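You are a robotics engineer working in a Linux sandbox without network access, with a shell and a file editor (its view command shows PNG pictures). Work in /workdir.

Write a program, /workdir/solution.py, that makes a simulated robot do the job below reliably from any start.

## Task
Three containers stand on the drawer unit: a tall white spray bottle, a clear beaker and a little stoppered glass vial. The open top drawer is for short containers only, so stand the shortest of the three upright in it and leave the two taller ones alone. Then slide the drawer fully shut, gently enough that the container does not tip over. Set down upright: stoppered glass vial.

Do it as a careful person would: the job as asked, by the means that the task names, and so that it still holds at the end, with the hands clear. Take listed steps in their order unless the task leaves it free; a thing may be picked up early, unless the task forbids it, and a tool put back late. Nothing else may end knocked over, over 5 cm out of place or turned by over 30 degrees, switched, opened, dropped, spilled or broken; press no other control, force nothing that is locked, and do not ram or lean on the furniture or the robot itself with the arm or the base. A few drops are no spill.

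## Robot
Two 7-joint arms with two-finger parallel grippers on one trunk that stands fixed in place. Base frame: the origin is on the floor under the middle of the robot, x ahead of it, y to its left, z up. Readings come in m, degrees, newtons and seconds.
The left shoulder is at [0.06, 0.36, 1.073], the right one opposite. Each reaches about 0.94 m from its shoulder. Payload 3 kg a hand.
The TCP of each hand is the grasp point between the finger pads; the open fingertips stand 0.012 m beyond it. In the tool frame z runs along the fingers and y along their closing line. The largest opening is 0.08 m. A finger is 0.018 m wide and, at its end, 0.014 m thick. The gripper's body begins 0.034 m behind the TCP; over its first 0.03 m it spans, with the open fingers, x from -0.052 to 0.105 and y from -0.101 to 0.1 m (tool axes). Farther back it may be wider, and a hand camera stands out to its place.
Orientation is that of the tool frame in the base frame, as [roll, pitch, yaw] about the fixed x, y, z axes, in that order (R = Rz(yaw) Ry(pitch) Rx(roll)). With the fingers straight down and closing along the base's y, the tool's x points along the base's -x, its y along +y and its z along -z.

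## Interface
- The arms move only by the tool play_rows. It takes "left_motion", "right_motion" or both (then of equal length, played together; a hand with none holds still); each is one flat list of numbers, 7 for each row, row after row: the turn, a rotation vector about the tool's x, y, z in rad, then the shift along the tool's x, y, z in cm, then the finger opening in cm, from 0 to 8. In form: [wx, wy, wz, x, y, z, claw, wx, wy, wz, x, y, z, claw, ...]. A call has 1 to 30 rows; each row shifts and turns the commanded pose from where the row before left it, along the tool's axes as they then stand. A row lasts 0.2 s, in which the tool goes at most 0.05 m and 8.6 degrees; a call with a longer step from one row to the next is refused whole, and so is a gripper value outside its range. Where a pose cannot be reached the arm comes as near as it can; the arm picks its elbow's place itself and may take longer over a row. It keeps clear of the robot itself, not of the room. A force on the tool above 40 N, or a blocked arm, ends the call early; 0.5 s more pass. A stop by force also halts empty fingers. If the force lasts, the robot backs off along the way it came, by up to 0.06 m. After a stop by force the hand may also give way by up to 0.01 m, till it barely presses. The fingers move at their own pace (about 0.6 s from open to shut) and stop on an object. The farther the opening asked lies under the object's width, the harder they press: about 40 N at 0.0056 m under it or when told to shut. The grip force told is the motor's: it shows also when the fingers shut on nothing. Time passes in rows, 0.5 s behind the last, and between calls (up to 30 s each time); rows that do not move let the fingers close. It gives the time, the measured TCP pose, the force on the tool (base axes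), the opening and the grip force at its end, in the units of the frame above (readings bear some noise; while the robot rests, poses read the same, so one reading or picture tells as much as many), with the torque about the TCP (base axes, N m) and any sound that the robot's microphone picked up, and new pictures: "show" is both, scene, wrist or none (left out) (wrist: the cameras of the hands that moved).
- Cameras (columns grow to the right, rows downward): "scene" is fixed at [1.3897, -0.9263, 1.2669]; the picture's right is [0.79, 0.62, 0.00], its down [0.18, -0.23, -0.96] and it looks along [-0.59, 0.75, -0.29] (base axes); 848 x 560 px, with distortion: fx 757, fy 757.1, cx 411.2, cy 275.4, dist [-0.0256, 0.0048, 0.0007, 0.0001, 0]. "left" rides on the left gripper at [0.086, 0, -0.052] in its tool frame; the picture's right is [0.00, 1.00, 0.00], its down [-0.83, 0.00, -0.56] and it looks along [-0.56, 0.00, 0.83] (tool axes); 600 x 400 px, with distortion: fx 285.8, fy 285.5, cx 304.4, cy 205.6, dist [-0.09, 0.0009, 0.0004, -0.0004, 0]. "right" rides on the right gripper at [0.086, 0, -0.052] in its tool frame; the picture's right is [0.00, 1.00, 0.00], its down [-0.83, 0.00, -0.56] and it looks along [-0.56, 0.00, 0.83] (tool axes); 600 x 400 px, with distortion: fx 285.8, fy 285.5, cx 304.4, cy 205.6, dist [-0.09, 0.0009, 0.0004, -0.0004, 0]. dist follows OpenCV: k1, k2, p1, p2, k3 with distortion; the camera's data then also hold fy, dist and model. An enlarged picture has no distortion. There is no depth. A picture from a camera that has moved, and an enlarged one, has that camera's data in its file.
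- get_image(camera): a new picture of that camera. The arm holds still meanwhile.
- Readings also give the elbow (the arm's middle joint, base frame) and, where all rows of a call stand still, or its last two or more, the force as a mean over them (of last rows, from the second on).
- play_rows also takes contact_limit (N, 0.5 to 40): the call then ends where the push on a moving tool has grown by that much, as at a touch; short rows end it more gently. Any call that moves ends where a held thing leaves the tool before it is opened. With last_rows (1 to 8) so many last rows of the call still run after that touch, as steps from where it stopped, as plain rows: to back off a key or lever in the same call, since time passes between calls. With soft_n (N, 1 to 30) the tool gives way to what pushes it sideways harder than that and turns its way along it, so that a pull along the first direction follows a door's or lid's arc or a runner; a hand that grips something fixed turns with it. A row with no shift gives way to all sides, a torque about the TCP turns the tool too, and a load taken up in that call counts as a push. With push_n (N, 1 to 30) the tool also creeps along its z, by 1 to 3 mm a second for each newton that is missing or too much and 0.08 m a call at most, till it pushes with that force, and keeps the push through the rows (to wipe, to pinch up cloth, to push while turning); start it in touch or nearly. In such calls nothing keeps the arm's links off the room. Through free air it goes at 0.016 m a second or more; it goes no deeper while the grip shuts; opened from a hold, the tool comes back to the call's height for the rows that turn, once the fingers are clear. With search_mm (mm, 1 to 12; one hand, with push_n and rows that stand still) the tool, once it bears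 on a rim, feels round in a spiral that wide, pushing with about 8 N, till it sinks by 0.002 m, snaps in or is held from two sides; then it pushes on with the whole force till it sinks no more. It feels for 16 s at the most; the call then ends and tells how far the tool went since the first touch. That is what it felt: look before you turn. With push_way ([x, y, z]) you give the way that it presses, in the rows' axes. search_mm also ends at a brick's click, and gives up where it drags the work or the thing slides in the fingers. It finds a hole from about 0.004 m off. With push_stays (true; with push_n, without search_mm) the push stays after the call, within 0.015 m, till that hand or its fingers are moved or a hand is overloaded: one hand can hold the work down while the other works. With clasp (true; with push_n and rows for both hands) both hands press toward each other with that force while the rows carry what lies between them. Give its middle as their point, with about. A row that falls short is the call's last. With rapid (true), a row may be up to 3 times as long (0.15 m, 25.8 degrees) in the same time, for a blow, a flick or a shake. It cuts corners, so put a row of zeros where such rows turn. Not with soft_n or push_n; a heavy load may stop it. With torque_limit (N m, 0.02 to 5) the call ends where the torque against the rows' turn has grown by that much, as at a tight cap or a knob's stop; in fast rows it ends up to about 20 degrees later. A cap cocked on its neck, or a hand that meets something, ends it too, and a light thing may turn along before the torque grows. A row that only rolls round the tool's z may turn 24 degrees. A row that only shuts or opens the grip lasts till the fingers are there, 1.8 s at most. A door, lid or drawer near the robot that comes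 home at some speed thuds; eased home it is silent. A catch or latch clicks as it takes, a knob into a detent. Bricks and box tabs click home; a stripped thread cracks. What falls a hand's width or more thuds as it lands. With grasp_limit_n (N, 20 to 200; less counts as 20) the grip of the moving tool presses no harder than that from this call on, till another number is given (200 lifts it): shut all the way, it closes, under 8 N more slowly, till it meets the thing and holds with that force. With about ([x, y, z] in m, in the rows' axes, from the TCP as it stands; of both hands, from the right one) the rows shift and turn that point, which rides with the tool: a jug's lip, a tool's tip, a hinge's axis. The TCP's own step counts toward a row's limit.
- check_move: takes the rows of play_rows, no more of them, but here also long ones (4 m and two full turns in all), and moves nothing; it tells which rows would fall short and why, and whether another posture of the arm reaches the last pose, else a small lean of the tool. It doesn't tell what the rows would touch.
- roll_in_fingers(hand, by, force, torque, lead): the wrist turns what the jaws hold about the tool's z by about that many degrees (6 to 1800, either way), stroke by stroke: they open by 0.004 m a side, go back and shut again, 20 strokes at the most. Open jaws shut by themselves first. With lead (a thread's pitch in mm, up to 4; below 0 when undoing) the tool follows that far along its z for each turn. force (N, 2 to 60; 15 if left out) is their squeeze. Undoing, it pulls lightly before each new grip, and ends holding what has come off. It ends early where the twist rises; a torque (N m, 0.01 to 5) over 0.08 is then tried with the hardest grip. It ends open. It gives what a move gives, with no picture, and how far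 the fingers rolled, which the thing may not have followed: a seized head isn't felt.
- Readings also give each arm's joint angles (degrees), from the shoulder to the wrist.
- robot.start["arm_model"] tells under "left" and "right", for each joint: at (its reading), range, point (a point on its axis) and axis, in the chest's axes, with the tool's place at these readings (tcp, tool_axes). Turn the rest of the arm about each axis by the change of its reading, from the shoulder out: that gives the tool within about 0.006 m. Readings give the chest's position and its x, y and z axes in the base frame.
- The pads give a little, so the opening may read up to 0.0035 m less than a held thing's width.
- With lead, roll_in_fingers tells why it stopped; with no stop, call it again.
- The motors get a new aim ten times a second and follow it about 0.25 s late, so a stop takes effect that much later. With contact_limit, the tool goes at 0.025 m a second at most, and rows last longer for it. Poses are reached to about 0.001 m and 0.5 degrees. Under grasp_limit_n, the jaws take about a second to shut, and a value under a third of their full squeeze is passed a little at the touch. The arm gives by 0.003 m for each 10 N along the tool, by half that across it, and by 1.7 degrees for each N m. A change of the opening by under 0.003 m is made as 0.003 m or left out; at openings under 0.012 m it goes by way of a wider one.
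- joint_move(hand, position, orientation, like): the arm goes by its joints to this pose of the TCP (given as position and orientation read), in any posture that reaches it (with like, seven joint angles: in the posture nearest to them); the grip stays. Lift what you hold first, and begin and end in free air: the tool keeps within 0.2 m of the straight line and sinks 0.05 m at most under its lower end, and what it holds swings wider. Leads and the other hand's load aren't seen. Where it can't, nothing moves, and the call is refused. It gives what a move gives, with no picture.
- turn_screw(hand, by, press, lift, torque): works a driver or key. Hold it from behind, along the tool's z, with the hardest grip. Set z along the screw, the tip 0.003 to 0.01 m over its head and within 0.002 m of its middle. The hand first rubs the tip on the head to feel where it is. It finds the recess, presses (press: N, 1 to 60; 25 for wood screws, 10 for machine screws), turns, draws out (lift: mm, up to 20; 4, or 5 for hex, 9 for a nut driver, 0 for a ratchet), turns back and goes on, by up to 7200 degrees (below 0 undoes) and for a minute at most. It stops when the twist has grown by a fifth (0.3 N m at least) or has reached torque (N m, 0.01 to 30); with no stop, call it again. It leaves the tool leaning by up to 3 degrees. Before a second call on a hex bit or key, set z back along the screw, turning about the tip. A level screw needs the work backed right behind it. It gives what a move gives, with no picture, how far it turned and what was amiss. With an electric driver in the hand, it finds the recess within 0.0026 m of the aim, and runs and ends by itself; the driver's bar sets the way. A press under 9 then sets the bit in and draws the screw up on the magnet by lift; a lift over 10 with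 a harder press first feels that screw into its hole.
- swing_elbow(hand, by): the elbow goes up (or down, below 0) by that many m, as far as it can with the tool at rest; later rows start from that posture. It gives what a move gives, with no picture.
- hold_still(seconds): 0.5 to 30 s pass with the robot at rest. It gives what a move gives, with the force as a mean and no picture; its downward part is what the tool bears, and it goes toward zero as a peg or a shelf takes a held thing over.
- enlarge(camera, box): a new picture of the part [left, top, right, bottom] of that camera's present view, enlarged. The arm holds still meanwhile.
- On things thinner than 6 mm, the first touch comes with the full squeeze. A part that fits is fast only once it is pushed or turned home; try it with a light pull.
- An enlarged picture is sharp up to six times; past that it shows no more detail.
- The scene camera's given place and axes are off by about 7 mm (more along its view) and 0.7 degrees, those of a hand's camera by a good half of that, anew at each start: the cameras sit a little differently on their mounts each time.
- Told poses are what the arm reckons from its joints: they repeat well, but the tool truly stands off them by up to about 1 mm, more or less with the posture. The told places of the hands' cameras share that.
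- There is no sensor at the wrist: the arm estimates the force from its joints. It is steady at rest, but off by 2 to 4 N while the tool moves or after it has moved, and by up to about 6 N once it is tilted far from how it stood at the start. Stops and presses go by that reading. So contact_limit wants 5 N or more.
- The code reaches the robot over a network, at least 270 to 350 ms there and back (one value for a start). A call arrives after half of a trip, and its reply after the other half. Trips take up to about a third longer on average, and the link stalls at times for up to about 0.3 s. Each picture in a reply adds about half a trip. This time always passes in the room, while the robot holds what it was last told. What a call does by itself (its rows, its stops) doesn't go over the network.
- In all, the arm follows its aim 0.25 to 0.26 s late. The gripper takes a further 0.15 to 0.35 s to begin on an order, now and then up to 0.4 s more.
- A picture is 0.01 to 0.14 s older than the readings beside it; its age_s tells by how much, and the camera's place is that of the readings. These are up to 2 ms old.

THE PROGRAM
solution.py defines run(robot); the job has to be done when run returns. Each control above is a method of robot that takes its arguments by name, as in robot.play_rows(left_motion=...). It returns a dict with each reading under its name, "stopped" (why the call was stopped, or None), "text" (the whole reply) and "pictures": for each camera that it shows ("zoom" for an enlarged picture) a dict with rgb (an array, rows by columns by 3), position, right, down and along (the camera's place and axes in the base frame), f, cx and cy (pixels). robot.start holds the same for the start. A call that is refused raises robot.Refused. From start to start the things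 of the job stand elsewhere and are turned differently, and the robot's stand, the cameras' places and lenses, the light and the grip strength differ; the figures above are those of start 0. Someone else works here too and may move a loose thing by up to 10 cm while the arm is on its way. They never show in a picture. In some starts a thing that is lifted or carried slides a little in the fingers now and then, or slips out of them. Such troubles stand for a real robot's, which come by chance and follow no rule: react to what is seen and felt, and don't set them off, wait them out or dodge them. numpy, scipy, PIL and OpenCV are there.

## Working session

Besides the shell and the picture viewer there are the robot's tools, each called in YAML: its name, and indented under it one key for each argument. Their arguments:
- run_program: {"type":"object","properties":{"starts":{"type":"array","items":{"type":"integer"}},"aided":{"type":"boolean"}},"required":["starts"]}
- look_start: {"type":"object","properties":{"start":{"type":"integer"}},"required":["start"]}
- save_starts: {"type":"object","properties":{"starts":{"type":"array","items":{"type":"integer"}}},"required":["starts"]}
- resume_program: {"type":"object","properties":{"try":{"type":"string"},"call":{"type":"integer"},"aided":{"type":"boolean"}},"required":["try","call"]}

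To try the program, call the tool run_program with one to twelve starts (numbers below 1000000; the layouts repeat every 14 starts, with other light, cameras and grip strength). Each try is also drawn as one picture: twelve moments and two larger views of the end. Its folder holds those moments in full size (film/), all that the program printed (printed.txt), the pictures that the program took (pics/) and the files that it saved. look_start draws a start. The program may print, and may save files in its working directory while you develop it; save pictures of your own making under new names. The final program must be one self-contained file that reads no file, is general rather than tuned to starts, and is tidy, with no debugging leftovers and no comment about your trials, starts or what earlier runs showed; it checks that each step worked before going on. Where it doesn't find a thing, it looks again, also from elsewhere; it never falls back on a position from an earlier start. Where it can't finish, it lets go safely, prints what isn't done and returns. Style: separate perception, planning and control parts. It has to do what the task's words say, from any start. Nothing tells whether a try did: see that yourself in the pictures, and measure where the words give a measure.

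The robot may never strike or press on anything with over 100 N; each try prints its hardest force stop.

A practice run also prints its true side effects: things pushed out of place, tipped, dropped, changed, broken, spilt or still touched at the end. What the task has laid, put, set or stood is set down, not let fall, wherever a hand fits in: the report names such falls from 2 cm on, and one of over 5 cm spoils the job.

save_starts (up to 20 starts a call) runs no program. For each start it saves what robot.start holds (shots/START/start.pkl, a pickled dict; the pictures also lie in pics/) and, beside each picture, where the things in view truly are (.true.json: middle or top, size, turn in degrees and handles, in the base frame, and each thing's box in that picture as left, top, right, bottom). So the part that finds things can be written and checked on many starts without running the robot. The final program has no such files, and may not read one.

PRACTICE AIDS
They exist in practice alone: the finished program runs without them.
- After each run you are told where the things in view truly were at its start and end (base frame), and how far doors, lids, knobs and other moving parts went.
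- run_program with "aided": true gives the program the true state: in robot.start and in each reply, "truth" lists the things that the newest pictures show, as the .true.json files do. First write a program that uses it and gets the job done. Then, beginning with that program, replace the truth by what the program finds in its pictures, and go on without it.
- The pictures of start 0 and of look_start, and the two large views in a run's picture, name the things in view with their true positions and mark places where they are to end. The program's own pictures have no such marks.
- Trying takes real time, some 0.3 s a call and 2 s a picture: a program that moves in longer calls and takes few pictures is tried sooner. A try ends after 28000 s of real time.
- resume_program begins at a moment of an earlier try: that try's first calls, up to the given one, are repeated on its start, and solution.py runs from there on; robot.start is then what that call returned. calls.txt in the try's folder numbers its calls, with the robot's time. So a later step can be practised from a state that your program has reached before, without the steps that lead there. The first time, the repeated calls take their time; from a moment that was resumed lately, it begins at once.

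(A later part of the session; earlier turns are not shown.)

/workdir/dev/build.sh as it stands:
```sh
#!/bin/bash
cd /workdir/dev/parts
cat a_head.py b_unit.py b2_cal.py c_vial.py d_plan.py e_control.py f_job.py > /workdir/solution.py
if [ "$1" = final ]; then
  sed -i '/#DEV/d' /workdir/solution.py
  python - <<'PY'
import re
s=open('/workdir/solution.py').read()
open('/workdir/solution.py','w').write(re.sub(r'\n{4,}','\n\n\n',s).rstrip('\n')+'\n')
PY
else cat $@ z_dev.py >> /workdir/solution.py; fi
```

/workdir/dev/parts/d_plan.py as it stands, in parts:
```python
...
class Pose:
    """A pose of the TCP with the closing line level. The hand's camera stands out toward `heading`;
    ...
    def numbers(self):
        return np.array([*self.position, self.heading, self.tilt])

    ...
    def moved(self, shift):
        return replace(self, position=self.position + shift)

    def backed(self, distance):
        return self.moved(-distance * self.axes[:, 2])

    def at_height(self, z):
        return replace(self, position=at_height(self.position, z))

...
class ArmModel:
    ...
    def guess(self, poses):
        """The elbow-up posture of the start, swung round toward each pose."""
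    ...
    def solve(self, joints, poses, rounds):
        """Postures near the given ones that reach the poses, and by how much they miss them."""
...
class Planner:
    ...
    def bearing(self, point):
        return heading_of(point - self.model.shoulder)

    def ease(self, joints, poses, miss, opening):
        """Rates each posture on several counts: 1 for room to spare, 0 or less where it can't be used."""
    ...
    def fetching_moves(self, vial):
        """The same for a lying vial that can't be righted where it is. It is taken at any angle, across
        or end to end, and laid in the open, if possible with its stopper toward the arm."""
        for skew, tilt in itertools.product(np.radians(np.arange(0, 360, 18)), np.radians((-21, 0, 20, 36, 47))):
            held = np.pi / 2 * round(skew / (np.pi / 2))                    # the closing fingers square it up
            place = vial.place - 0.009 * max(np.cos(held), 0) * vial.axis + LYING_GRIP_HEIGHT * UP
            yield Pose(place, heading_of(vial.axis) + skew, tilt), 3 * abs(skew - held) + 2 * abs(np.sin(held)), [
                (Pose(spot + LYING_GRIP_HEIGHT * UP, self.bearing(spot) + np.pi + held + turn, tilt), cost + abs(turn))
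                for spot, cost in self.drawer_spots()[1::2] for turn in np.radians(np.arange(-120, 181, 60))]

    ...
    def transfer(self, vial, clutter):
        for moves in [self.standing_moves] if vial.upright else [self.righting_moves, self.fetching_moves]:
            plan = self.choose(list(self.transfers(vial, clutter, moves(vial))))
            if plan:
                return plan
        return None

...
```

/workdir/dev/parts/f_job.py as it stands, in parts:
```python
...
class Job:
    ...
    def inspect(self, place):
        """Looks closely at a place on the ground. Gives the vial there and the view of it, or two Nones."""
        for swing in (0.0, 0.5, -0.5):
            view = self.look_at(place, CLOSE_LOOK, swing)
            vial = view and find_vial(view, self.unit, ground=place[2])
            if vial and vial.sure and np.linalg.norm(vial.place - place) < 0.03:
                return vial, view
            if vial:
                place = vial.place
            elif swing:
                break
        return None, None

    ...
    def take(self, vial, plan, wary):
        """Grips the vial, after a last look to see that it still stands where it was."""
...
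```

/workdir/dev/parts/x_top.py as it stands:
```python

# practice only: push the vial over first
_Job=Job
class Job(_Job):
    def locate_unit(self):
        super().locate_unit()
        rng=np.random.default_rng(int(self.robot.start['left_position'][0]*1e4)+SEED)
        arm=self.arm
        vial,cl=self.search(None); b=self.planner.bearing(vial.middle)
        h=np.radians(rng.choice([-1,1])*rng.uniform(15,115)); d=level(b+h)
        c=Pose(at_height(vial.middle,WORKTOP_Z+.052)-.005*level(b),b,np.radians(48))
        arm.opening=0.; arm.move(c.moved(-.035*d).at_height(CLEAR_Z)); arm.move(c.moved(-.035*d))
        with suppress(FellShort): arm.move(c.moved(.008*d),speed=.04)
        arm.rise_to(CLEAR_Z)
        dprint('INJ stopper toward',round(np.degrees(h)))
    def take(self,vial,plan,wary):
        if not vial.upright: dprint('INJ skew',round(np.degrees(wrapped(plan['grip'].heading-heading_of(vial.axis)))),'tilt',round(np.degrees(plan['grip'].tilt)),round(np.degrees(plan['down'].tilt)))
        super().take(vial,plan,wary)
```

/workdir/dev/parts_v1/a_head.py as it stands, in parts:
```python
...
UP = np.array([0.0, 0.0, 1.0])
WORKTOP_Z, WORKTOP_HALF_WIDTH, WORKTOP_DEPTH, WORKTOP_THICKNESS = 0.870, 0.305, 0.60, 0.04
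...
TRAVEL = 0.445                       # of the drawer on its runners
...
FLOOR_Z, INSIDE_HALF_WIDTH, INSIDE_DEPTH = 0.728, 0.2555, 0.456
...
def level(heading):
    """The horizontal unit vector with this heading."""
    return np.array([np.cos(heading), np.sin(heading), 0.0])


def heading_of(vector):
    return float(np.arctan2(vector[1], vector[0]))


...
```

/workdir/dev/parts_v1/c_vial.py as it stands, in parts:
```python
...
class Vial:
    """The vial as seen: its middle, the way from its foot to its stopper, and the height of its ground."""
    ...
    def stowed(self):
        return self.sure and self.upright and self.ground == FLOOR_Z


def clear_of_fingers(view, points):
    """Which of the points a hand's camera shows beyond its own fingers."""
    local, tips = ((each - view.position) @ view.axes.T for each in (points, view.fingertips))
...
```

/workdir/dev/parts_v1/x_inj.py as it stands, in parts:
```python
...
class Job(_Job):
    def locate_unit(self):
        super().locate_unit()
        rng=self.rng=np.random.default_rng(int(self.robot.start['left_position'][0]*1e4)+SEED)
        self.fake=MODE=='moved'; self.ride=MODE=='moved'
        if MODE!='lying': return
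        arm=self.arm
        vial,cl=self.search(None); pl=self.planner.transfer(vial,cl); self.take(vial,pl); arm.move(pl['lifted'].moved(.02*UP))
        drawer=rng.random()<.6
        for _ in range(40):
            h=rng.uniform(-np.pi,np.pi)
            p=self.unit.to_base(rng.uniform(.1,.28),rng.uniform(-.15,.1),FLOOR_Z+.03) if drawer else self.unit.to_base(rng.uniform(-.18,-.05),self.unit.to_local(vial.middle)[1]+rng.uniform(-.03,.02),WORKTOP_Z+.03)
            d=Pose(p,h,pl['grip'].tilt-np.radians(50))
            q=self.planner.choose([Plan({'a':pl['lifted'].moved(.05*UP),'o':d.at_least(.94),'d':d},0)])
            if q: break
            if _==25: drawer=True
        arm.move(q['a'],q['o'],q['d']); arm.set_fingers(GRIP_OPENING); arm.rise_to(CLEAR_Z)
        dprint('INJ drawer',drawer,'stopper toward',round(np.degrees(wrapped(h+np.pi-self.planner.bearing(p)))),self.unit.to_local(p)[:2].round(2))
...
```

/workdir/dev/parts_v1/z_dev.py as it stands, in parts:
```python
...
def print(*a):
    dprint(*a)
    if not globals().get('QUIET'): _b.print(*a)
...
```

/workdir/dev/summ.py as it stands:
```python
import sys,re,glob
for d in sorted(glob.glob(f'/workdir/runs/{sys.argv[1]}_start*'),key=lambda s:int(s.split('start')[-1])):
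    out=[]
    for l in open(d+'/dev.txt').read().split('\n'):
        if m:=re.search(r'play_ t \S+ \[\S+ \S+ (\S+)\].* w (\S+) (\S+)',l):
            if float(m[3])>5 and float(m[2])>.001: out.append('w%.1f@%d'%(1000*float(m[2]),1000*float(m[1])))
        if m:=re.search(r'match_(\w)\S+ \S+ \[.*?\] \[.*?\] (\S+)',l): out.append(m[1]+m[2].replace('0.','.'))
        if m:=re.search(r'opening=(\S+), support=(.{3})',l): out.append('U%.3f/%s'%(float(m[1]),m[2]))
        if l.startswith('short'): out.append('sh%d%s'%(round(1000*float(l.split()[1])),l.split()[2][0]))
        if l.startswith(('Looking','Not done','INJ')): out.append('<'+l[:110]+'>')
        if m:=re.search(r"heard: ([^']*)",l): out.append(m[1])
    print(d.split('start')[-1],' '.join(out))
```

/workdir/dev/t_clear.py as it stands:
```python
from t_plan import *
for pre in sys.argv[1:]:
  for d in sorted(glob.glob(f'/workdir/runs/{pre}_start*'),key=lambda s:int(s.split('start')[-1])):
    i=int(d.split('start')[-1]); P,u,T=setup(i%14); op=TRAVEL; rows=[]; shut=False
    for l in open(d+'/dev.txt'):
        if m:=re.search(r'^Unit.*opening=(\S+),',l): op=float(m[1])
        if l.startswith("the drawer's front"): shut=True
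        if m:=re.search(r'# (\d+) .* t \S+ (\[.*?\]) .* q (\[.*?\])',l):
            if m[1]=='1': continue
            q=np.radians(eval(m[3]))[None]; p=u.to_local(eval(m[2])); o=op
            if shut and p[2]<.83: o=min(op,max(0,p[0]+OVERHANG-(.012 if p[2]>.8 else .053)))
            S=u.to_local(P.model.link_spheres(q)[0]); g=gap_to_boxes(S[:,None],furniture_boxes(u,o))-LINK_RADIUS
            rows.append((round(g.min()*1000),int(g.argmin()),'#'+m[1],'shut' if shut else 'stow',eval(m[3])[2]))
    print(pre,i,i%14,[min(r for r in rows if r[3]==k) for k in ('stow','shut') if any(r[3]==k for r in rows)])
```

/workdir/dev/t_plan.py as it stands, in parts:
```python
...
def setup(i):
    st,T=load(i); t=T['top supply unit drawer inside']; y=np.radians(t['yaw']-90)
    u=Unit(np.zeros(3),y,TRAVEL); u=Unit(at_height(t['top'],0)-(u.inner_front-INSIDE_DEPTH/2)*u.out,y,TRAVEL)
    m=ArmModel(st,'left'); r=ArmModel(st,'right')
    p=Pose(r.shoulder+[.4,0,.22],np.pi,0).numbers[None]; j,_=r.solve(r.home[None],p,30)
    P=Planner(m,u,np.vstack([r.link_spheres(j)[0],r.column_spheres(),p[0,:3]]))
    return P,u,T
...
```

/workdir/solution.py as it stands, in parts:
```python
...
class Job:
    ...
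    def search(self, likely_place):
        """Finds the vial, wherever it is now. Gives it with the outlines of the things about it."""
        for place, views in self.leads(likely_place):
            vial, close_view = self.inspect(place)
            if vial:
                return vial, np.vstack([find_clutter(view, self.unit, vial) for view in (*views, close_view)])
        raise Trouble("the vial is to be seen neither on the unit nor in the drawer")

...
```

View /workdir/v/p_023_start2016.png

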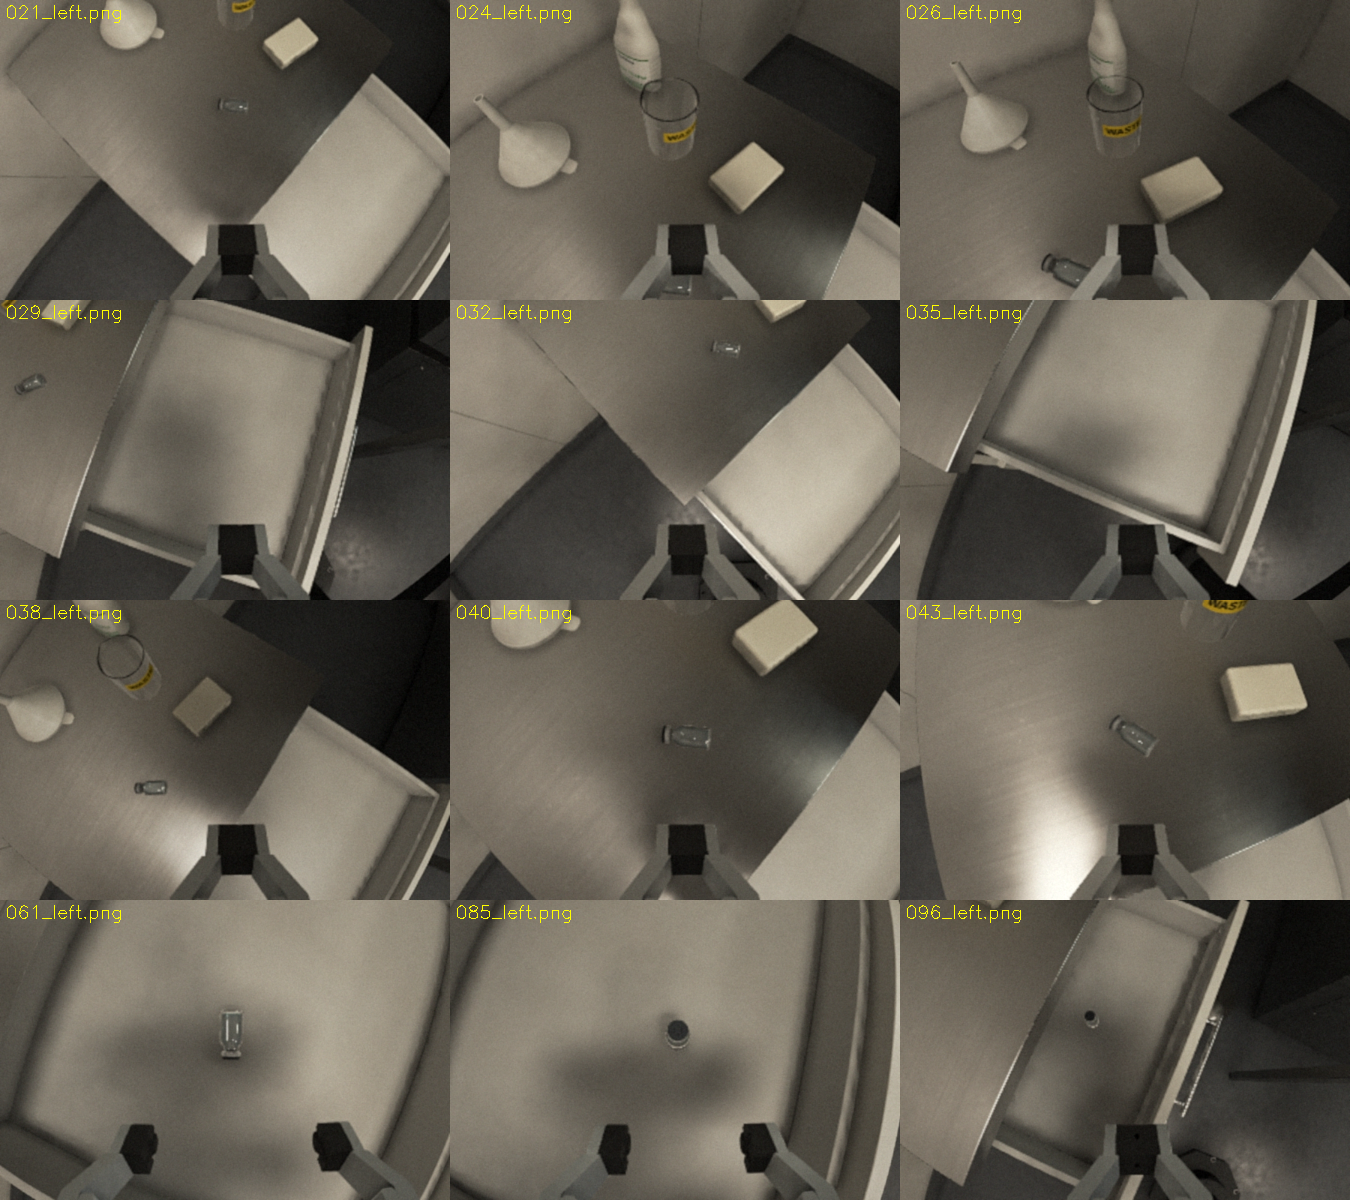

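```bash
cd /workdir/dev && cat > sub.py <<'EOF'
def sub(p,*pairs):
    s=open(p).read()
    for a,b in pairs:
        assert s.count(a)==1,a
        s=s.replace(a,b)
    open(p,'w').write(s)
EOF
python - <<'EOF'
from sub import sub
sub('parts/c_vial.py',
('''        return self.sure and self.upright and self.ground == FLOOR_Z
''','''        return self.sure and self.upright and self.ground == FLOOR_Z

    def lies_like(self, other):
        return not self.upright and self.axis @ other.axis > 0.96 and np.linalg.norm(self.middle - other.middle) < 0.006
'''))
sub('parts/f_job.py',
('''Gives the vial there and the view of it, or two Nones."""
''','''Gives the vial there and the view of it, or two Nones.
        A lying vial shows faintly, so two looks that agree on it count as a sure one."""
        glimpses = []
'''),
('''            if vial:
                place = vial.place
''','''            if vial and any(map(vial.lies_like, glimpses)):
                return vial, view
            if vial:
                glimpses.append(vial)
                place = vial.place
'''))
sub('parts/x_inj.py',('self.take(vial,pl)','self.take(vial,pl,True)'))
sub('parts/x_top.py',('-.005*level(b)','-.003*level(b)'),('WORKTOP_Z+.052','WORKTOP_Z+.05'),('.008*d','.014*d'))
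EOF
echo "MODE='lying';SEED=1;QUIET=True" > parts/m.py; sed -i "s|        if m:=re.search(r\"heard|        if m:=re.search(r\"the \\\\w+ (\\\\w+ leant[^']*)\",l): out.append('!!'+m[1])\n&|" summ.py; python summ.py 023 | grep -o "^[0-9]*\|!![^N]*N" | tr '\n' ' '; ./build.sh m.py x_top.py
```

```text
2002 2005 2007 2012 2014 2016 2019 2021 2033 2047 !!forearm leant on something, up to 18 N !!forearm leant on something, up to 31 N !!forearm leant on something, up to 27 N 
```

run_program:
  starts: [2002,2005,2047,2019,2016,2021,2003,2009]
  aided: true

```text
start 2002: the program ran to its end; ended at 281 s after 104 calls; force stops 0; side effects: none; picture: runs/024_start2002/film.png
truly, at the start (base frame, m): stoppered vial middle [0.935, 0.267, 0.894], turned -135.0 degrees; top supply unit drawer inside top [0.75, 0.043, 0.728], turned -45.0 degrees; top supply unit drawer middle [0.705, -0.002, 0.744], slid to 0.445 (shut 0.0, open 0.445)
truly, at the end (base frame, m): stoppered vial middle [0.975, 0.341, 0.752], turned 158.0 degrees; top supply unit drawer middle [1.02, 0.313, 0.744], slid to -0.0 (shut 0.0, open 0.445); cleanroom sponge middle [1.059, 0.183, 0.883]; inspection lamp button middle [0.499, -0.685, 1.177], slid to -0.0 (shut 0.0, open 0.004); rubber stopper middle [0.975, 0.341, 0.775], turned 158.0 degrees; waste beaker middle [1.135, 0.282, 0.917], turned -135.0 degrees
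truly, parts that move: top supply unit drawer slides from 0 (shut) to 445 (open) mm: 445 at the start, 0 to 445 on the way, -0 at the end; second supply unit drawer slides from 0 (shut) to 445 (open) mm: 0 at the start, 0 to 0 on the way, 0 at the end; third supply unit drawer slides from 0 (shut) to 445 (open) mm: 0 at the start, 0 to 0 on the way, 0 at the end; inspection lamp button slides from 0 (shut) to 4 (open) mm: -0 at the start, -0 to -0 on the way, -0 at the end

start 2005: the program ran to its end; ended at 39 s after 18 calls; force stops 0; side effects: sample vial tipped; picture: runs/024_start2005/film.png
truly, at the start (base frame, m): stoppered vial middle [0.95, 0.252, 0.894], turned -135.0 degrees; top supply unit drawer inside top [0.75, 0.043, 0.728], turned -45.0 degrees; top supply unit drawer middle [0.705, -0.002, 0.744], slid to 0.445 (shut 0.0, open 0.445)
truly, at the end (base frame, m): stoppered vial middle [0.965, 0.23, 0.881], turned -148.0 degrees; top supply unit drawer inside top [0.75, 0.043, 0.728], turned -45.0 degrees; top supply unit drawer middle [0.705, -0.002, 0.744], slid to 0.445 (shut 0.0, open 0.445); rubber stopper middle [0.977, 0.211, 0.88], turned -148.0 degrees; cleanroom sponge middle [1.059, 0.183, 0.883]; waste beaker middle [1.15, 0.267, 0.917], turned -135.0 degrees; inspection lamp button middle [0.499, -0.685, 1.177], slid to -0.0 (shut 0.0, open 0.004); funnel middle [1.14, 0.469, 0.932], turned -115.0 degrees; alcohol spray bottle middle [1.279, 0.332, 0.982], turned -135.0 degrees; second supply unit drawer middle [1.02, 0.313, 0.609], slid to 0.0 (shut 0.0, open 0.445)
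truly, parts that move: top supply unit drawer slides from 0 (shut) to 445 (open) mm: 445 at the start, 445 to 445 on the way, 445 at the end; second supply unit drawer slides from 0 (shut) to 445 (open) mm: 0 at the start, 0 to 0 on the way, 0 at the end; inspection lamp button slides from 0 (shut) to 4 (open) mm: -0 at the start, -0 to -0 on the way, -0 at the end

start 2047: the program ran to its end; ended at 252 s after 87 calls; force stops 0; side effects: none; picture: runs/024_start2047/film.png
truly, at the start (base frame, m): stoppered vial middle [0.95, 0.252, 0.894], turned -135.0 degrees; top supply unit drawer inside top [0.75, 0.043, 0.728], turned -45.0 degrees; top supply unit drawer middle [0.705, -0.002, 0.744], slid to 0.445 (shut 0.0, open 0.445)
truly, at the end (base frame, m): stoppered vial middle [1.011, 0.302, 0.752], turned 134.0 degrees; top supply unit drawer middle [1.02, 0.313, 0.744], slid to -0.0 (shut 0.0, open 0.445); cleanroom sponge middle [1.059, 0.183, 0.883]; inspection lamp button middle [0.499, -0.685, 1.177], slid to -0.0 (shut 0.0, open 0.004); rubber stopper middle [1.011, 0.302, 0.775], turned 134.0 degrees; waste beaker middle [1.15, 0.267, 0.917], turned -135.0 degrees
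truly, parts that move: top supply unit drawer slides from 0 (shut) to 445 (open) mm: 445 at the start, -0 to 445 on the way, -0 at the end; second supply unit drawer slides from 0 (shut) to 445 (open) mm: 0 at the start, 0 to 0 on the way, 0 at the end; third supply unit drawer slides from 0 (shut) to 445 (open) mm: 0 at the start, 0 to 0 on the way, 0 at the end; inspection lamp button slides from 0 (shut) to 4 (open) mm: -0 at the start, -0 to -0 on the way, -0 at the end

start 2019: the program ran to its end; ended at 134 s after 49 calls; force stops 0; side effects: none; picture: runs/024_start2019/film.png
truly, at the start (base frame, m): stoppered vial middle [0.95, 0.252, 0.894], turned -135.0 degrees; top supply unit drawer inside top [0.75, 0.043, 0.728], turned -45.0 degrees; top supply unit drawer middle [0.705, -0.002, 0.744], slid to 0.445 (shut 0.0, open 0.445)
truly, at the end (base frame, m): stoppered vial middle [1.099, 0.322, 0.752], turned -143.0 degrees; top supply unit drawer middle [1.02, 0.313, 0.744], slid to -0.0 (shut 0.0, open 0.445); cleanroom sponge middle [1.059, 0.183, 0.883]; inspection lamp button middle [0.499, -0.685, 1.177], slid to -0.0 (shut 0.0, open 0.004); waste beaker middle [1.15, 0.267, 0.917], turned -135.0 degrees; rubber stopper middle [1.099, 0.322, 0.775], turned -143.0 degrees
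truly, parts that move: top supply unit drawer slides from 0 (shut) to 445 (open) mm: 445 at the start, -0 to 445 on the way, -0 at the end; second supply unit drawer slides from 0 (shut) to 445 (open) mm: 0 at the start, 0 to 0 on the way, 0 at the end; inspection lamp button slides from 0 (shut) to 4 (open) mm: -0 at the start, -0 to -0 on the way, -0 at the end

start 2016: the program ran to its end; ended at 140 s after 53 calls; force stops 0; side effects: none; picture: runs/024_start2016/film.png
truly, at the start (base frame, m): stoppered vial middle [0.935, 0.267, 0.894], turned -135.0 degrees; top supply unit drawer inside top [0.75, 0.043, 0.728], turned -45.0 degrees; top supply unit drawer middle [0.705, -0.002, 0.744], slid to 0.445 (shut 0.0, open 0.445); rubber stopper middle [0.935, 0.267, 0.916], turned -135.0 degrees
truly, at the end (base frame, m): stoppered vial middle [1.102, 0.326, 0.752], turned -150.0 degrees; top supply unit drawer middle [1.02, 0.313, 0.744], slid to -0.0 (shut 0.0, open 0.445); cleanroom sponge middle [1.059, 0.183, 0.883]; inspection lamp button middle [0.499, -0.685, 1.177], slid to -0.0 (shut 0.0, open 0.004); waste beaker middle [1.135, 0.282, 0.917], turned -135.0 degrees; rubber stopper middle [1.102, 0.326, 0.775], turned -150.0 degrees
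truly, parts that move: top supply unit drawer slides from 0 (shut) to 445 (open) mm: 445 at the start, -0 to 445 on the way, -0 at the end; inspection lamp button slides from 0 (shut) to 4 (open) mm: -0 at the start, -0 to -0 on the way, -0 at the end

start 2021: the program ran to its end; ended at 139 s after 54 calls; force stops 0; side effects: none; picture: runs/024_start2021/film.png
truly, at the start (base frame, m): stoppered vial middle [0.936, 0.267, 0.894], turned -135.0 degrees; top supply unit drawer inside top [0.75, 0.043, 0.728], turned -45.0 degrees; top supply unit drawer middle [0.705, -0.002, 0.744], slid to 0.445 (shut 0.0, open 0.445)
truly, at the end (base frame, m): stoppered vial middle [1.102, 0.323, 0.752], turned -141.0 degrees; top supply unit drawer middle [1.02, 0.313, 0.744], slid to -0.0 (shut 0.0, open 0.445); cleanroom sponge middle [1.059, 0.183, 0.883]; inspection lamp button middle [0.499, -0.685, 1.177], slid to -0.0 (shut 0.0, open 0.004); waste beaker middle [1.135, 0.282, 0.917], turned -135.0 degrees; rubber stopper middle [1.102, 0.323, 0.775], turned -141.0 degrees
truly, parts that move: top supply unit drawer slides from 0 (shut) to 445 (open) mm: 445 at the start, 0 to 445 on the way, -0 at the end; second supply unit drawer slides from 0 (shut) to 445 (open) mm: 0 at the start, 0 to 0 on the way, 0 at the end; third supply unit drawer slides from 0 (shut) to 445 (open) mm: 0 at the start, 0 to 0 on the way, 0 at the end; inspection lamp button slides from 0 (shut) to 4 (open) mm: -0 at the start, -0 to -0 on the way, -0 at the end

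start 2003: the program ran to its end; ended at 221 s after 75 calls; force stops 0; side effects: none; picture: runs/024_start2003/film.png
truly, at the start (base frame, m): stoppered vial middle [0.783, 0.277, 0.894], turned -135.0 degrees; top supply unit drawer inside top [0.68, -0.027, 0.728], turned -45.0 degrees; top supply unit drawer middle [0.634, -0.073, 0.744], slid to 0.445 (shut 0.0, open 0.445); rubber stopper middle [0.783, 0.277, 0.916], turned -135.0 degrees
truly, at the end (base frame, m): stoppered vial middle [0.936, 0.234, 0.752], turned 174.0 degrees; top supply unit drawer middle [0.949, 0.242, 0.744], slid to -0.0 (shut 0.0, open 0.445); cleanroom sponge middle [0.989, 0.112, 0.883]; rubber stopper middle [0.936, 0.234, 0.775], turned 174.0 degrees; waste beaker middle [0.983, 0.293, 0.917], turned -135.0 degrees; inspection lamp button middle [0.428, -0.755, 1.177], slid to -0.0 (shut 0.0, open 0.004)
truly, parts that move: top supply unit drawer slides from 0 (shut) to 445 (open) mm: 445 at the start, -0 to 445 on the way, -0 at the end; second supply unit drawer slides from 0 (shut) to 445 (open) mm: 0 at the start, 0 to 0 on the way, 0 at the end; third supply unit drawer slides from 0 (shut) to 445 (open) mm: 0 at the start, 0 to 0 on the way, 0 at the end; inspection lamp button slides from 0 (shut) to 4 (open) mm: -0 at the start, -0 to -0 on the way, -0 at the end

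start 2009: the program ran to its end; ended at 143 s after 54 calls; force stops 0; side effects: none; picture: runs/024_start2009/film.png
truly, at the start (base frame, m): stoppered vial middle [0.796, 0.123, 0.894], turned -135.0 degrees; top supply unit drawer inside top [0.609, -0.098, 0.728], turned -45.0 degrees; top supply unit drawer middle [0.564, -0.144, 0.744], slid to 0.445 (shut 0.0, open 0.445); rubber stopper middle [0.796, 0.123, 0.916], turned -135.0 degrees
truly, at the end (base frame, m): stoppered vial middle [0.93, 0.157, 0.752], turned -156.0 degrees; top supply unit drawer middle [0.878, 0.171, 0.744], slid to -0.0 (shut 0.0, open 0.445); cleanroom sponge middle [0.918, 0.041, 0.883]; waste beaker middle [0.995, 0.138, 0.917], turned -135.0 degrees; rubber stopper middle [0.93, 0.157, 0.775], turned -156.0 degrees
truly, parts that move: top supply unit drawer slides from 0 (shut) to 445 (open) mm: 445 at the start, -0 to 445 on the way, -0 at the end; second supply unit drawer slides from 0 (shut) to 445 (open) mm: 0 at the start, 0 to 0 on the way, 0 at the end; alcohol spray bottle trigger turns from 0 (shut) to 20 (open) degrees: -0 at the start, -0 to -0 on the way, -0 at the end; third supply unit drawer slides from 0 (shut) to 445 (open) mm: 0 at the start, 0 to 0 on the way, 0 at the end
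```

```bash
cd /workdir/dev && R=$(ls ../runs | tail -1 | cut -c1-3); python summ.py $R | sed 's/w[0-9.]*@\(9..\|7[6-9].\) //g'; python t_clear.py $R
```

```text
2002 U0.447/8.5 U0.447/9.0 s2.1 s2.8 <INJ stopper toward -105> l.7 l1.2 <INJ skew 144 tilt 47 47> w21.8@887 w21.1@745 l1.4 <INJ skew 0 tilt -21 53> w21.5@745 <Looking again: stopped in row 1 (left hand): the held thing left the tool; the commanded pose is now the measu> l1.4 <INJ skew 0 tilt -21 53> w22.2@745 <Looking again: stopped in row 13 (left hand): the held thing left the tool; the commanded pose is now the meas> l1.4 l1.4 <INJ skew 0 tilt -21 53> w21.5@745 s3.4 sh0F U0.250/9.0 s2.6 click sh3T
2003 U0.447/8.1 U0.441/7.9 s2.2 s2.3 <INJ stopper toward -15> l1.0 l1.1 <INJ skew 0 tilt 20 20> w22.3@888 w21.5@745 l1.4 <INJ skew 0 tilt -21 53> w22.5@745 w20.8@759 s3.0 sh-1F U0.251/7.9 s2.7 click sh-2T
2005 U0.447/7.5 U0.445/8.4 s1.9 s2.6 <INJ stopper toward -54> l.7 l1.1 <Not done: standing the vial in the drawer and shutting it (the arm has no clear way to the vial).>
2009 U0.435/7.0 U0.445/6.9 s1.7 s2.1 <INJ stopper toward -103> s1.3 s2.0 n2.8 w21.9@889 w21.9@747 s2.9 sh-1F U0.291/6.9 s3.1 click sh5T
2016 U0.435/7.6 U0.443/6.9 s1.7 s2.0 <INJ stopper toward 80> s1.8 s1.9 n3.4 w22.9@890 w22.7@749 s2.8 sh0F U0.327/6.9 s2.3 click sh2T
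2019 U0.447/10. U0.447/9.0 s1.9 s2.6 <INJ stopper toward 95> s1.8 s2.6 n3.7 w22.2@889 w22.0@747 s3.1 sh1F U0.333/9.0 s2.8 click sh-1T
2021 U0.435/9.3 U0.447/9.6 s1.7 s2.4 <INJ stopper toward -96> s1.5 s2.5 n3.2 w22.0@889 w22.0@747 w22.0@747 s3.1 sh0F U0.329/9.6 s2.2 click sh2T
2047 U0.435/9.1 U0.445/8.9 s2.0 s2.5 <INJ stopper toward 18> l.6 l1.1 <INJ skew -18 tilt 47 47> w22.0@887 w21.6@744 l1.2 <INJ skew 0 tilt 20 20> w23.0@745 w23.0@745 l1.4 <INJ skew 0 tilt -21 53> w22.0@745 s3.4 sh0F U0.252/8.9 s2.9 click sh-1T
024 2002 0 [(29, 5, '#52', 'stow', 2), (65, 10, '#92', 'shut', 0)]
024 2003 1 [(41, 5, '#41', 'stow', 0), (66, 10, '#60', 'shut', -8)]
024 2005 3 [(58, 0, '#13', 'stow', -2)]
024 2009 7 [(64, 0, '#12', 'stow', 6), (65, 10, '#40', 'shut', -2)]
024 2016 0 [(45, 5, '#27', 'stow', -1), (67, 10, '#39', 'shut', -9)]
024 2019 3 [(49, 5, '#27', 'stow', 1), (67, 10, '#37', 'shut', -29)]
024 2021 5 [(53, 5, '#27', 'stow', 1), (67, 10, '#40', 'shut', 6)]
024 2047 3 [(13, 5, '#28', 'stow', -2), (66, 10, '#74', 'shut', -28)]
```

```bash
cd /workdir/dev && grep match_ ../runs/024_start2005/dev.txt | tail -1; grep match_ ../runs/023_start2005/dev.txt | sed -n 10p; cat > t_reach.py <<'EOF'
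from t_plan import *
P,u,T=setup(3); b=P.bearing(np.array([.965,.23,0]))
for tilt,h in ((47,.0175),(50,.0197),(52,.0215)):
  for r in (.91,.914,.918,.922,.926):
    p=Pose(at_height(P.model.shoulder+r*level(b),WORKTOP_Z+h),b,np.radians(tilt)); n=p.backed(.055).moved(.01*UP).numbers[None]; g=p.numbers[None]
    j,_=P.model.solve(P.model.guess(n),n,25)
    for s in (1/3,2/3,1): j,m=P.model.solve(j,n+s*(g-n),6)
    print(tilt,r,m.round(4),P.ease(j,g,m,TRAVEL).round(2),np.degrees(j).round()[0,[1,3,5]])
EOF
python t_reach.py; grep -n "^  # 2[3-9]" ../runs/024_start2047/dev.txt | cut -c1-150
```

```text
     match_lying 0.87 [-0.127  0.025] [0.9679 0.2244] 1.1 -59
     match_lying 0.87 [-0.128  0.022] [0.9667 0.2267] 1.2 -59
47 0.91 [0.] [[1.   1.   0.34 0.41 0.17 1.  ]] [72. 48. 12.]
47 0.914 [0.] [[1.   1.   0.2  0.41 0.17 1.  ]] [74. 44. 14.]
47 0.918 [0.] [[1.   1.   0.07 0.41 0.17 1.  ]] [77. 40. 16.]
47 0.922 [0.0001] [[ 1.    1.   -0.06  0.41  0.17  1.  ]] [81. 32. 20.]
47 0.926 [0.0034] [[-1.    1.   -0.08  0.41  0.17  1.  ]] [84. 27. 22.]
50 0.91 [0.] [[1.   1.   0.41 0.19 0.08 1.  ]] [72. 50.  8.]
50 0.914 [0.] [[1.   1.   0.28 0.18 0.08 1.  ]] [74. 47.  9.]
50 0.918 [0.] [[1.   1.   0.15 0.18 0.08 1.  ]] [76. 43. 11.]
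50 0.922 [0.] [[1.   1.   0.02 0.18 0.08 1.  ]] [79. 37. 14.]
50 0.926 [0.0011] [[ 1.    1.   -0.08  0.19  0.08  1.  ]] [85. 27. 18.]
52 0.91 [0.] [[1.   1.   0.45 0.04 0.06 1.  ]] [72. 51.  5.]
52 0.914 [0.] [[1.   1.   0.32 0.04 0.06 1.  ]] [74. 48.  6.]
52 0.918 [0.] [[1.   1.   0.19 0.04 0.06 1.  ]] [76. 44.  8.]
52 0.922 [0.] [[1.   1.   0.06 0.04 0.06 1.  ]] [79. 39. 10.]
52 0.926 [0.0003] [[ 1.    1.   -0.07  0.04  0.06  1.  ]] [84. 30. 15.]
32:  # 23 play_ t 53.0 [0.9714, 0.2556, 0.8862] [180.0, -46.8, -4.5] F [-1.7, -0.3, -1.2] w 0.0799 0.0 q [4, 78, 6, 39, -15, 17, -170]  
33:  # 24 play_ t 56.4 [0.9718, 0.2555, 0.8875] [-180.0, -46.9, -4.6] F [-2.4, -0.4, -3.0] w 0.022 20.9 q [4, 77, 6, 39, -15, 17, -170]  
34:  # 25 play_ t 58.0 [0.9712, 0.255, 0.9061] [-180.0, -46.8, -4.6] F [-0.7, 0.2, -3.1] w 0.022 21.7 q [3, 74, 6, 43, -16, 17, -169]  
35:  # 26 play_ t 60.0 [0.8877, 0.1701, 0.9066] [-179.9, -46.9, -4.6] F [0.1, 0.3, -1.4] w 0.022 21.0 q [19, 54, -11, 79, -16, 1, -152]  
36:  # 27 play_ t 64.0 [0.7937, -0.0603, 0.785] [-179.7, -47.2, -29.6] F [0.0, 1.2, 0.2] w 0.022 21.1 q [28, 70, -2, 69, -24, -7, -156]  
37:  # 28 play_ t 71.0 [0.7924, -0.0592, 0.7443] [179.9, -47.1, -29.7] F [0.2, 0.3, 0.0] w 0.0216 20.3 q [28, 77, -2, 63, -25, -7, -156] stopped in ro
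38:  # 29 play_ t 72.7 [0.7919, -0.059, 0.7441] [179.9, -47.0, -30.2] F [-0.1, -0.3, -0.1] w 0.0558 0.0 q [27, 77, -1, 63, -25, -7, -156]  
```

```bash
cd /workdir/dev && python - <<'EOF'
from sub import sub
sub('parts/d_plan.py',
('''        for skew, tilt in itertools.product(np.radians(np.arange(0, 360, 18)), np.radians((-21, 0, 20, 36, 47))):
            held = np.pi / 2 * round(skew / (np.pi / 2))                    # the closing fingers square it up
''','''        skews = [self.bearing(vial.middle) - heading_of(vial.axis), *np.radians(np.arange(0, 360, 18))]
        for skew, tilt in itertools.product(skews, np.radians((-21, 0, 20, 36, 47))):
            step = np.pi if abs(np.cos(skew)) > 0.55 else np.pi / 2
            held = step * round(skew / step)                                # the closing fingers square it up
'''))
s=open('parts/x_top.py').read()
s=s.replace("rng.uniform(15,115)","rng.uniform(40,66)").replace('-.003*level(b)','-.005*level(b)').replace('WORKTOP_Z+.05)','WORKTOP_Z+.052)').replace('.014*d','.008*d')
open('parts/x_top.py','w').write(s)
EOF
cat > t_far.py <<'EOF'
from t_plan import *
def f(d):
    P,u,T=setup(3); c=np.array(T['stoppered vial']['centre']); s=''
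    for h in np.radians(np.arange(-100,101,10)):
        a=level(P.bearing(c)+h); s+='-' if P.transfer(Vial(at_height(c+d*a,WORKTOP_Z+.012),a,WORKTOP_Z,1),np.zeros((0,3))) is None else 'o'
    return d,s
if __name__=='__main__': print(mp.Pool().map(f,(.028,.034)))
EOF
OMP_NUM_THREADS=1 python t_far.py; ./build.sh m.py x_top.py
for r in 022_start70003 024_start2047 023_start2033 023_start2007 024_start2002; do grep -B1 "match_lying 0.87.* 1\.[0-9] " ../runs/$r/dev.txt | head -2 | sed "s/.*left'}//; s/.*\] \[/[/" | tr '\n' ' '; echo; done
```

```text
[(0.028, 'ooooooooooooooooooooo'), (0.034, 'oooooooo-----oooooooo')]
 [([0.971, 0.256, 0.881], 93)] [0.9733 0.2566] 1.3 -7 
 [([0.977, 0.257, 0.881], 93)] [0.9801 0.257 ] 1.1 13 
 [([0.976, 0.247, 0.881], 93)] [0.9798 0.2467] 1.4 -11 
 [([0.962, 0.272, 0.881], 93)] [0.9696 0.273 ] 1.0 13 
 [([0.929, 0.237, 0.881], 93)] [0.9306 0.2352] 1.2 -103 
```

run_program:
  starts: [2005,2019,2033,2047,2061,2002]
  aided: true

```text
start 2005: the program ran to its end; ended at 241 s after 86 calls; force stops 0; side effects: none; picture: runs/025_start2005/film.png
truly, at the start (base frame, m): stoppered vial middle [0.95, 0.252, 0.894], turned -135.0 degrees; top supply unit drawer inside top [0.75, 0.043, 0.728], turned -45.0 degrees; top supply unit drawer middle [0.705, -0.002, 0.744], slid to 0.445 (shut 0.0, open 0.445)
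truly, at the end (base frame, m): stoppered vial middle [1.008, 0.305, 0.752], turned -166.0 degrees; top supply unit drawer middle [1.02, 0.313, 0.744], slid to -0.0 (shut 0.0, open 0.445); cleanroom sponge middle [1.059, 0.183, 0.883]; inspection lamp button middle [0.499, -0.685, 1.177], slid to -0.0 (shut 0.0, open 0.004); rubber stopper middle [1.008, 0.305, 0.775], turned -166.0 degrees; waste beaker middle [1.15, 0.267, 0.917], turned -135.0 degrees
truly, parts that move: top supply unit drawer slides from 0 (shut) to 445 (open) mm: 445 at the start, -0 to 445 on the way, -0 at the end; second supply unit drawer slides from 0 (shut) to 445 (open) mm: 0 at the start, 0 to 0 on the way, 0 at the end; third supply unit drawer slides from 0 (shut) to 445 (open) mm: 0 at the start, 0 to 0 on the way, 0 at the end; inspection lamp button slides from 0 (shut) to 4 (open) mm: -0 at the start, -0 to -0 on the way, -0 at the end

start 2019: the program ran to its end; ended at 255 s after 85 calls; force stops 0; side effects: none; picture: runs/025_start2019/film.png
truly, at the start (base frame, m): stoppered vial middle [0.95, 0.252, 0.894], turned -135.0 degrees; top supply unit drawer inside top [0.75, 0.043, 0.728], turned -45.0 degrees; top supply unit drawer middle [0.705, -0.002, 0.744], slid to 0.445 (shut 0.0, open 0.445)
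truly, at the end (base frame, m): stoppered vial middle [1.007, 0.306, 0.752], turned 74.0 degrees; top supply unit drawer middle [1.02, 0.313, 0.744], slid to -0.0 (shut 0.0, open 0.445); cleanroom sponge middle [1.059, 0.183, 0.883]; inspection lamp button middle [0.499, -0.685, 1.177], slid to -0.0 (shut 0.0, open 0.004); rubber stopper middle [1.007, 0.306, 0.775], turned 74.0 degrees; waste beaker middle [1.15, 0.267, 0.917], turned -135.0 degrees
truly, parts that move: top supply unit drawer slides from 0 (shut) to 445 (open) mm: 445 at the start, 0 to 445 on the way, -0 at the end; second supply unit drawer slides from 0 (shut) to 445 (open) mm: 0 at the start, 0 to 0 on the way, 0 at the end; inspection lamp button slides from 0 (shut) to 4 (open) mm: -0 at the start, -0 to -0 on the way, -0 at the end

start 2033: the program ran to its end; ended at 223 s after 82 calls; force stops 0; side effects: none; picture: runs/025_start2033/film.png
truly, at the start (base frame, m): stoppered vial middle [0.95, 0.252, 0.894], turned -135.0 degrees; top supply unit drawer inside top [0.75, 0.043, 0.728], turned -45.0 degrees; top supply unit drawer middle [0.705, -0.002, 0.744], slid to 0.445 (shut 0.0, open 0.445)
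truly, at the end (base frame, m): stoppered vial middle [1.099, 0.324, 0.752], turned -113.0 degrees; top supply unit drawer middle [1.02, 0.313, 0.744], slid to -0.0 (shut 0.0, open 0.445); cleanroom sponge middle [1.059, 0.183, 0.883]; inspection lamp button middle [0.499, -0.685, 1.177], slid to -0.0 (shut 0.0, open 0.004); waste beaker middle [1.15, 0.267, 0.917], turned -135.0 degrees; rubber stopper middle [1.099, 0.324, 0.775], turned -113.0 degrees
truly, parts that move: top supply unit drawer slides from 0 (shut) to 445 (open) mm: 445 at the start, 0 to 445 on the way, -0 at the end; second supply unit drawer slides from 0 (shut) to 445 (open) mm: 0 at the start, 0 to 0 on the way, 0 at the end; third supply unit drawer slides from 0 (shut) to 445 (open) mm: 0 at the start, 0 to 0 on the way, 0 at the end; inspection lamp button slides from 0 (shut) to 4 (open) mm: -0 at the start, -0 to -0 on the way, -0 at the end

start 2047: the program ran to its end; ended at 325 s after 117 calls; force stops 0; side effects: none; picture: runs/025_start2047/film.png
truly, at the start (base frame, m): stoppered vial middle [0.95, 0.252, 0.894], turned -135.0 degrees; top supply unit drawer inside top [0.75, 0.043, 0.728], turned -45.0 degrees; top supply unit drawer middle [0.705, -0.002, 0.744], slid to 0.445 (shut 0.0, open 0.445)
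truly, at the end (base frame, m): stoppered vial middle [1.011, 0.303, 0.752], turned 105.0 degrees; top supply unit drawer middle [1.02, 0.313, 0.744], slid to -0.0 (shut 0.0, open 0.445); cleanroom sponge middle [1.059, 0.183, 0.883]; inspection lamp button middle [0.499, -0.685, 1.177], slid to -0.0 (shut 0.0, open 0.004); rubber stopper middle [1.011, 0.303, 0.775], turned 105.0 degrees; waste beaker middle [1.15, 0.267, 0.917], turned -135.0 degrees
truly, parts that move: top supply unit drawer slides from 0 (shut) to 445 (open) mm: 445 at the start, -0 to 445 on the way, -0 at the end; second supply unit drawer slides from 0 (shut) to 445 (open) mm: 0 at the start, 0 to 0 on the way, 0 at the end; alcohol spray bottle trigger turns from 0 (shut) to 20 (open) degrees: -0 at the start, -0 to -0 on the way, -0 at the end; third supply unit drawer slides from 0 (shut) to 445 (open) mm: 0 at the start, 0 to 0 on the way, 0 at the end; inspection lamp button slides from 0 (shut) to 4 (open) mm: -0 at the start, -0 to -0 on the way, -0 at the end

start 2061: the program ran to its end; ended at 140 s after 53 calls; force stops 0; side effects: none; picture: runs/025_start2061/film.png
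truly, at the start (base frame, m): stoppered vial middle [0.95, 0.252, 0.894], turned -135.0 degrees; top supply unit drawer inside top [0.75, 0.043, 0.728], turned -45.0 degrees; top supply unit drawer middle [0.705, -0.002, 0.744], slid to 0.445 (shut 0.0, open 0.445)
truly, at the end (base frame, m): stoppered vial middle [1.137, 0.288, 0.752], turned -163.0 degrees; top supply unit drawer middle [1.02, 0.313, 0.744], slid to -0.0 (shut 0.0, open 0.445); cleanroom sponge middle [1.059, 0.183, 0.883]; inspection lamp button middle [0.499, -0.685, 1.177], slid to -0.0 (shut 0.0, open 0.004); waste beaker middle [1.15, 0.267, 0.917], turned -135.0 degrees; rubber stopper middle [1.137, 0.288, 0.775], turned -163.0 degrees
truly, parts that move: top supply unit drawer slides from 0 (shut) to 445 (open) mm: 445 at the start, -0 to 445 on the way, -0 at the end; second supply unit drawer slides from 0 (shut) to 445 (open) mm: 0 at the start, 0 to 0 on the way, 0 at the end; inspection lamp button slides from 0 (shut) to 4 (open) mm: -0 at the start, -0 to -0 on the way, -0 at the end

start 2002: the program ran to its end; ended at 196 s after 67 calls; force stops 0; side effects: none; picture: runs/025_start2002/film.png
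truly, at the start (base frame, m): stoppered vial middle [0.935, 0.267, 0.894], turned -135.0 degrees; top supply unit drawer inside top [0.75, 0.043, 0.728], turned -45.0 degrees; top supply unit drawer middle [0.705, -0.002, 0.744], slid to 0.445 (shut 0.0, open 0.445)
truly, at the end (base frame, m): stoppered vial middle [1.009, 0.303, 0.752], turned -118.0 degrees; top supply unit drawer middle [1.02, 0.313, 0.744], slid to -0.0 (shut 0.0, open 0.445); cleanroom sponge middle [1.059, 0.183, 0.883]; inspection lamp button middle [0.499, -0.685, 1.177], slid to -0.0 (shut 0.0, open 0.004); rubber stopper middle [1.009, 0.303, 0.775], turned -118.0 degrees; waste beaker middle [1.135, 0.282, 0.917], turned -135.0 degrees
truly, parts that move: top supply unit drawer slides from 0 (shut) to 445 (open) mm: 445 at the start, 0 to 445 on the way, -0 at the end; second supply unit drawer slides from 0 (shut) to 445 (open) mm: 0 at the start, 0 to 0 on the way, 0 at the end; third supply unit drawer slides from 0 (shut) to 445 (open) mm: 0 at the start, 0 to 0 on the way, 0 at the end; inspection lamp button slides from 0 (shut) to 4 (open) mm: -0 at the start, -0 to -0 on the way, -0 at the end
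```

```bash
cd /workdir/dev && R=$(ls ../runs | tail -1 | cut -c1-3); python summ.py $R | sed 's/w[0-9.]*@\(9..\|7[6-9].\) //g'; python t_clear.py $R; ./build.sh final
```

```text
2002 U0.447/8.5 U0.447/8.9 s2.4 s2.9 <INJ stopper toward -64> l.9 l1.2 <INJ skew 90 tilt 36 36> w51.1@887 w51.1@745 l1.7 <INJ skew 0 tilt -21 53> w21.8@745 w21.8@758 s3.3 sh0F U0.249/8.9 s3.0 click sh4T
2005 U0.447/7.5 U0.443/8.5 s1.9 s2.6 <INJ stopper toward -50> l.7 l1.1 <INJ skew 47 tilt 47 47> w23.7@887 w23.7@746 l1.3 <INJ skew 5 tilt 20 20> w22.2@745 w21.5@744 l1.6 <INJ skew 0 tilt -21 53> w21.8@745 w21.8@756 s2.9 sh1F U0.253/8.5 s2.7 click sh-2T
2019 U0.447/10. U0.447/9.2 s2.0 s2.7 <INJ stopper toward 61> l.9 l1.5 <INJ skew -36 tilt 47 47> w24.0@887 w24.0@745 l1.5 <INJ skew 0 tilt 0 0> w22.0@745 w21.5@745 l1.5 <INJ skew 0 tilt -21 53> w21.7@745 w21.3@756 s3.2 sh1F U0.254/9.2 s2.6 click sh1T
2033 U0.447/9.5 U0.447/9.5 s2.0 s2.7 <INJ stopper toward -40> l.8 l1.1 <INJ skew 28 tilt 47 47> w21.8@887 w21.5@746 l1.3 <INJ skew 0 tilt 20 20> w22.4@745 <Looking again: stopped in row 25 (left hand): the held thing left the tool; the commanded pose is now the meas> l1.6 <INJ skew 0 tilt -21 53> w21.8@745 w21.8@758 s3.5 sh0F U0.326/9.5 s3.0 click sh2T
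2047 U0.435/9.1 U0.445/9.3 s2.0 s2.7 <INJ stopper toward 41> l.6 l.2 l.3 l.3 l.8 l.9 l1.1 <INJ skew -18 tilt 47 47> w22.0@886 w22.0@744 l1.1 <INJ skew 1 tilt 20 20> w22.3@745 w22.3@745 <Looking again: the arm fell short of its goal.> l1.2 <INJ skew 1 tilt 20 20> w22.3@745 w22.3@744 l1.5 <INJ skew 0 tilt -21 53> w21.6@746 w21.2@757 s3.2 sh1F U0.253/9.3 s3.0 click sh-1T
2061 U0.447/9.1 U0.445/9.3 s1.6 s2.7 <INJ stopper toward -64> s1.5 s2.5 n3.3 w23.4@890 w23.4@748 s3.3 sh0F U0.329/9.3 s2.5 click sh-1T
025 2002 0 [(34, 5, '#38', 'stow', 3), (63, 10, '#56', 'shut', -28)]
025 2005 3 [(17, 5, '#28', 'stow', -7), (65, 10, '#74', 'shut', -28)]
025 2019 3 [(28, 5, '#23', 'stow', -5), (66, 10, '#73', 'shut', -27)]
025 2033 3 [(22, 5, '#28', 'stow', -8), (68, 10, '#66', 'shut', 1)]
025 2047 3 [(15, 5, '#38', 'stow', -1), (66, 10, '#104', 'shut', 6)]
025 2061 3 [(42, 5, '#27', 'stow', 1), (67, 10, '#39', 'shut', 0)]
```

```bash
cd /workdir && python - <<'EOF'
import ast,re,collections
s=open('solution.py').read()
t=ast.parse(s)
words=collections.Counter(re.findall(r'[A-Za-z_][A-Za-z_0-9]*',s))
defs=set()
for n in ast.walk(t):
    if isinstance(n,(ast.FunctionDef,ast.ClassDef)): defs.add(n.name)
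    elif isinstance(n,ast.Name) and isinstance(n.ctx,ast.Store): defs.add(n.id)
    elif isinstance(n,ast.alias): defs.add(n.asname or n.name)
    elif isinstance(n,ast.arg): defs.add(n.arg)
print('used once:',[d for d in defs if words[d]==1])
print([l for l in s.splitlines() if len(l)>120 or re.search(r'dprint|DEV|truth|open\(|pickle|imwrite|INJ|practice',l)])
import solution
EOF
diff dev/final_v1.py solution.py | grep -c '^[<>]'; cp solution.py dev/final_v2.py
```

```text
used once: ['__getitem__']
['            drawer += ndimage.maximum_filter(edge_votes(view, rays, DRAWER_EDGES, frame, (face_grid, grid), blur), slack)']
104
```

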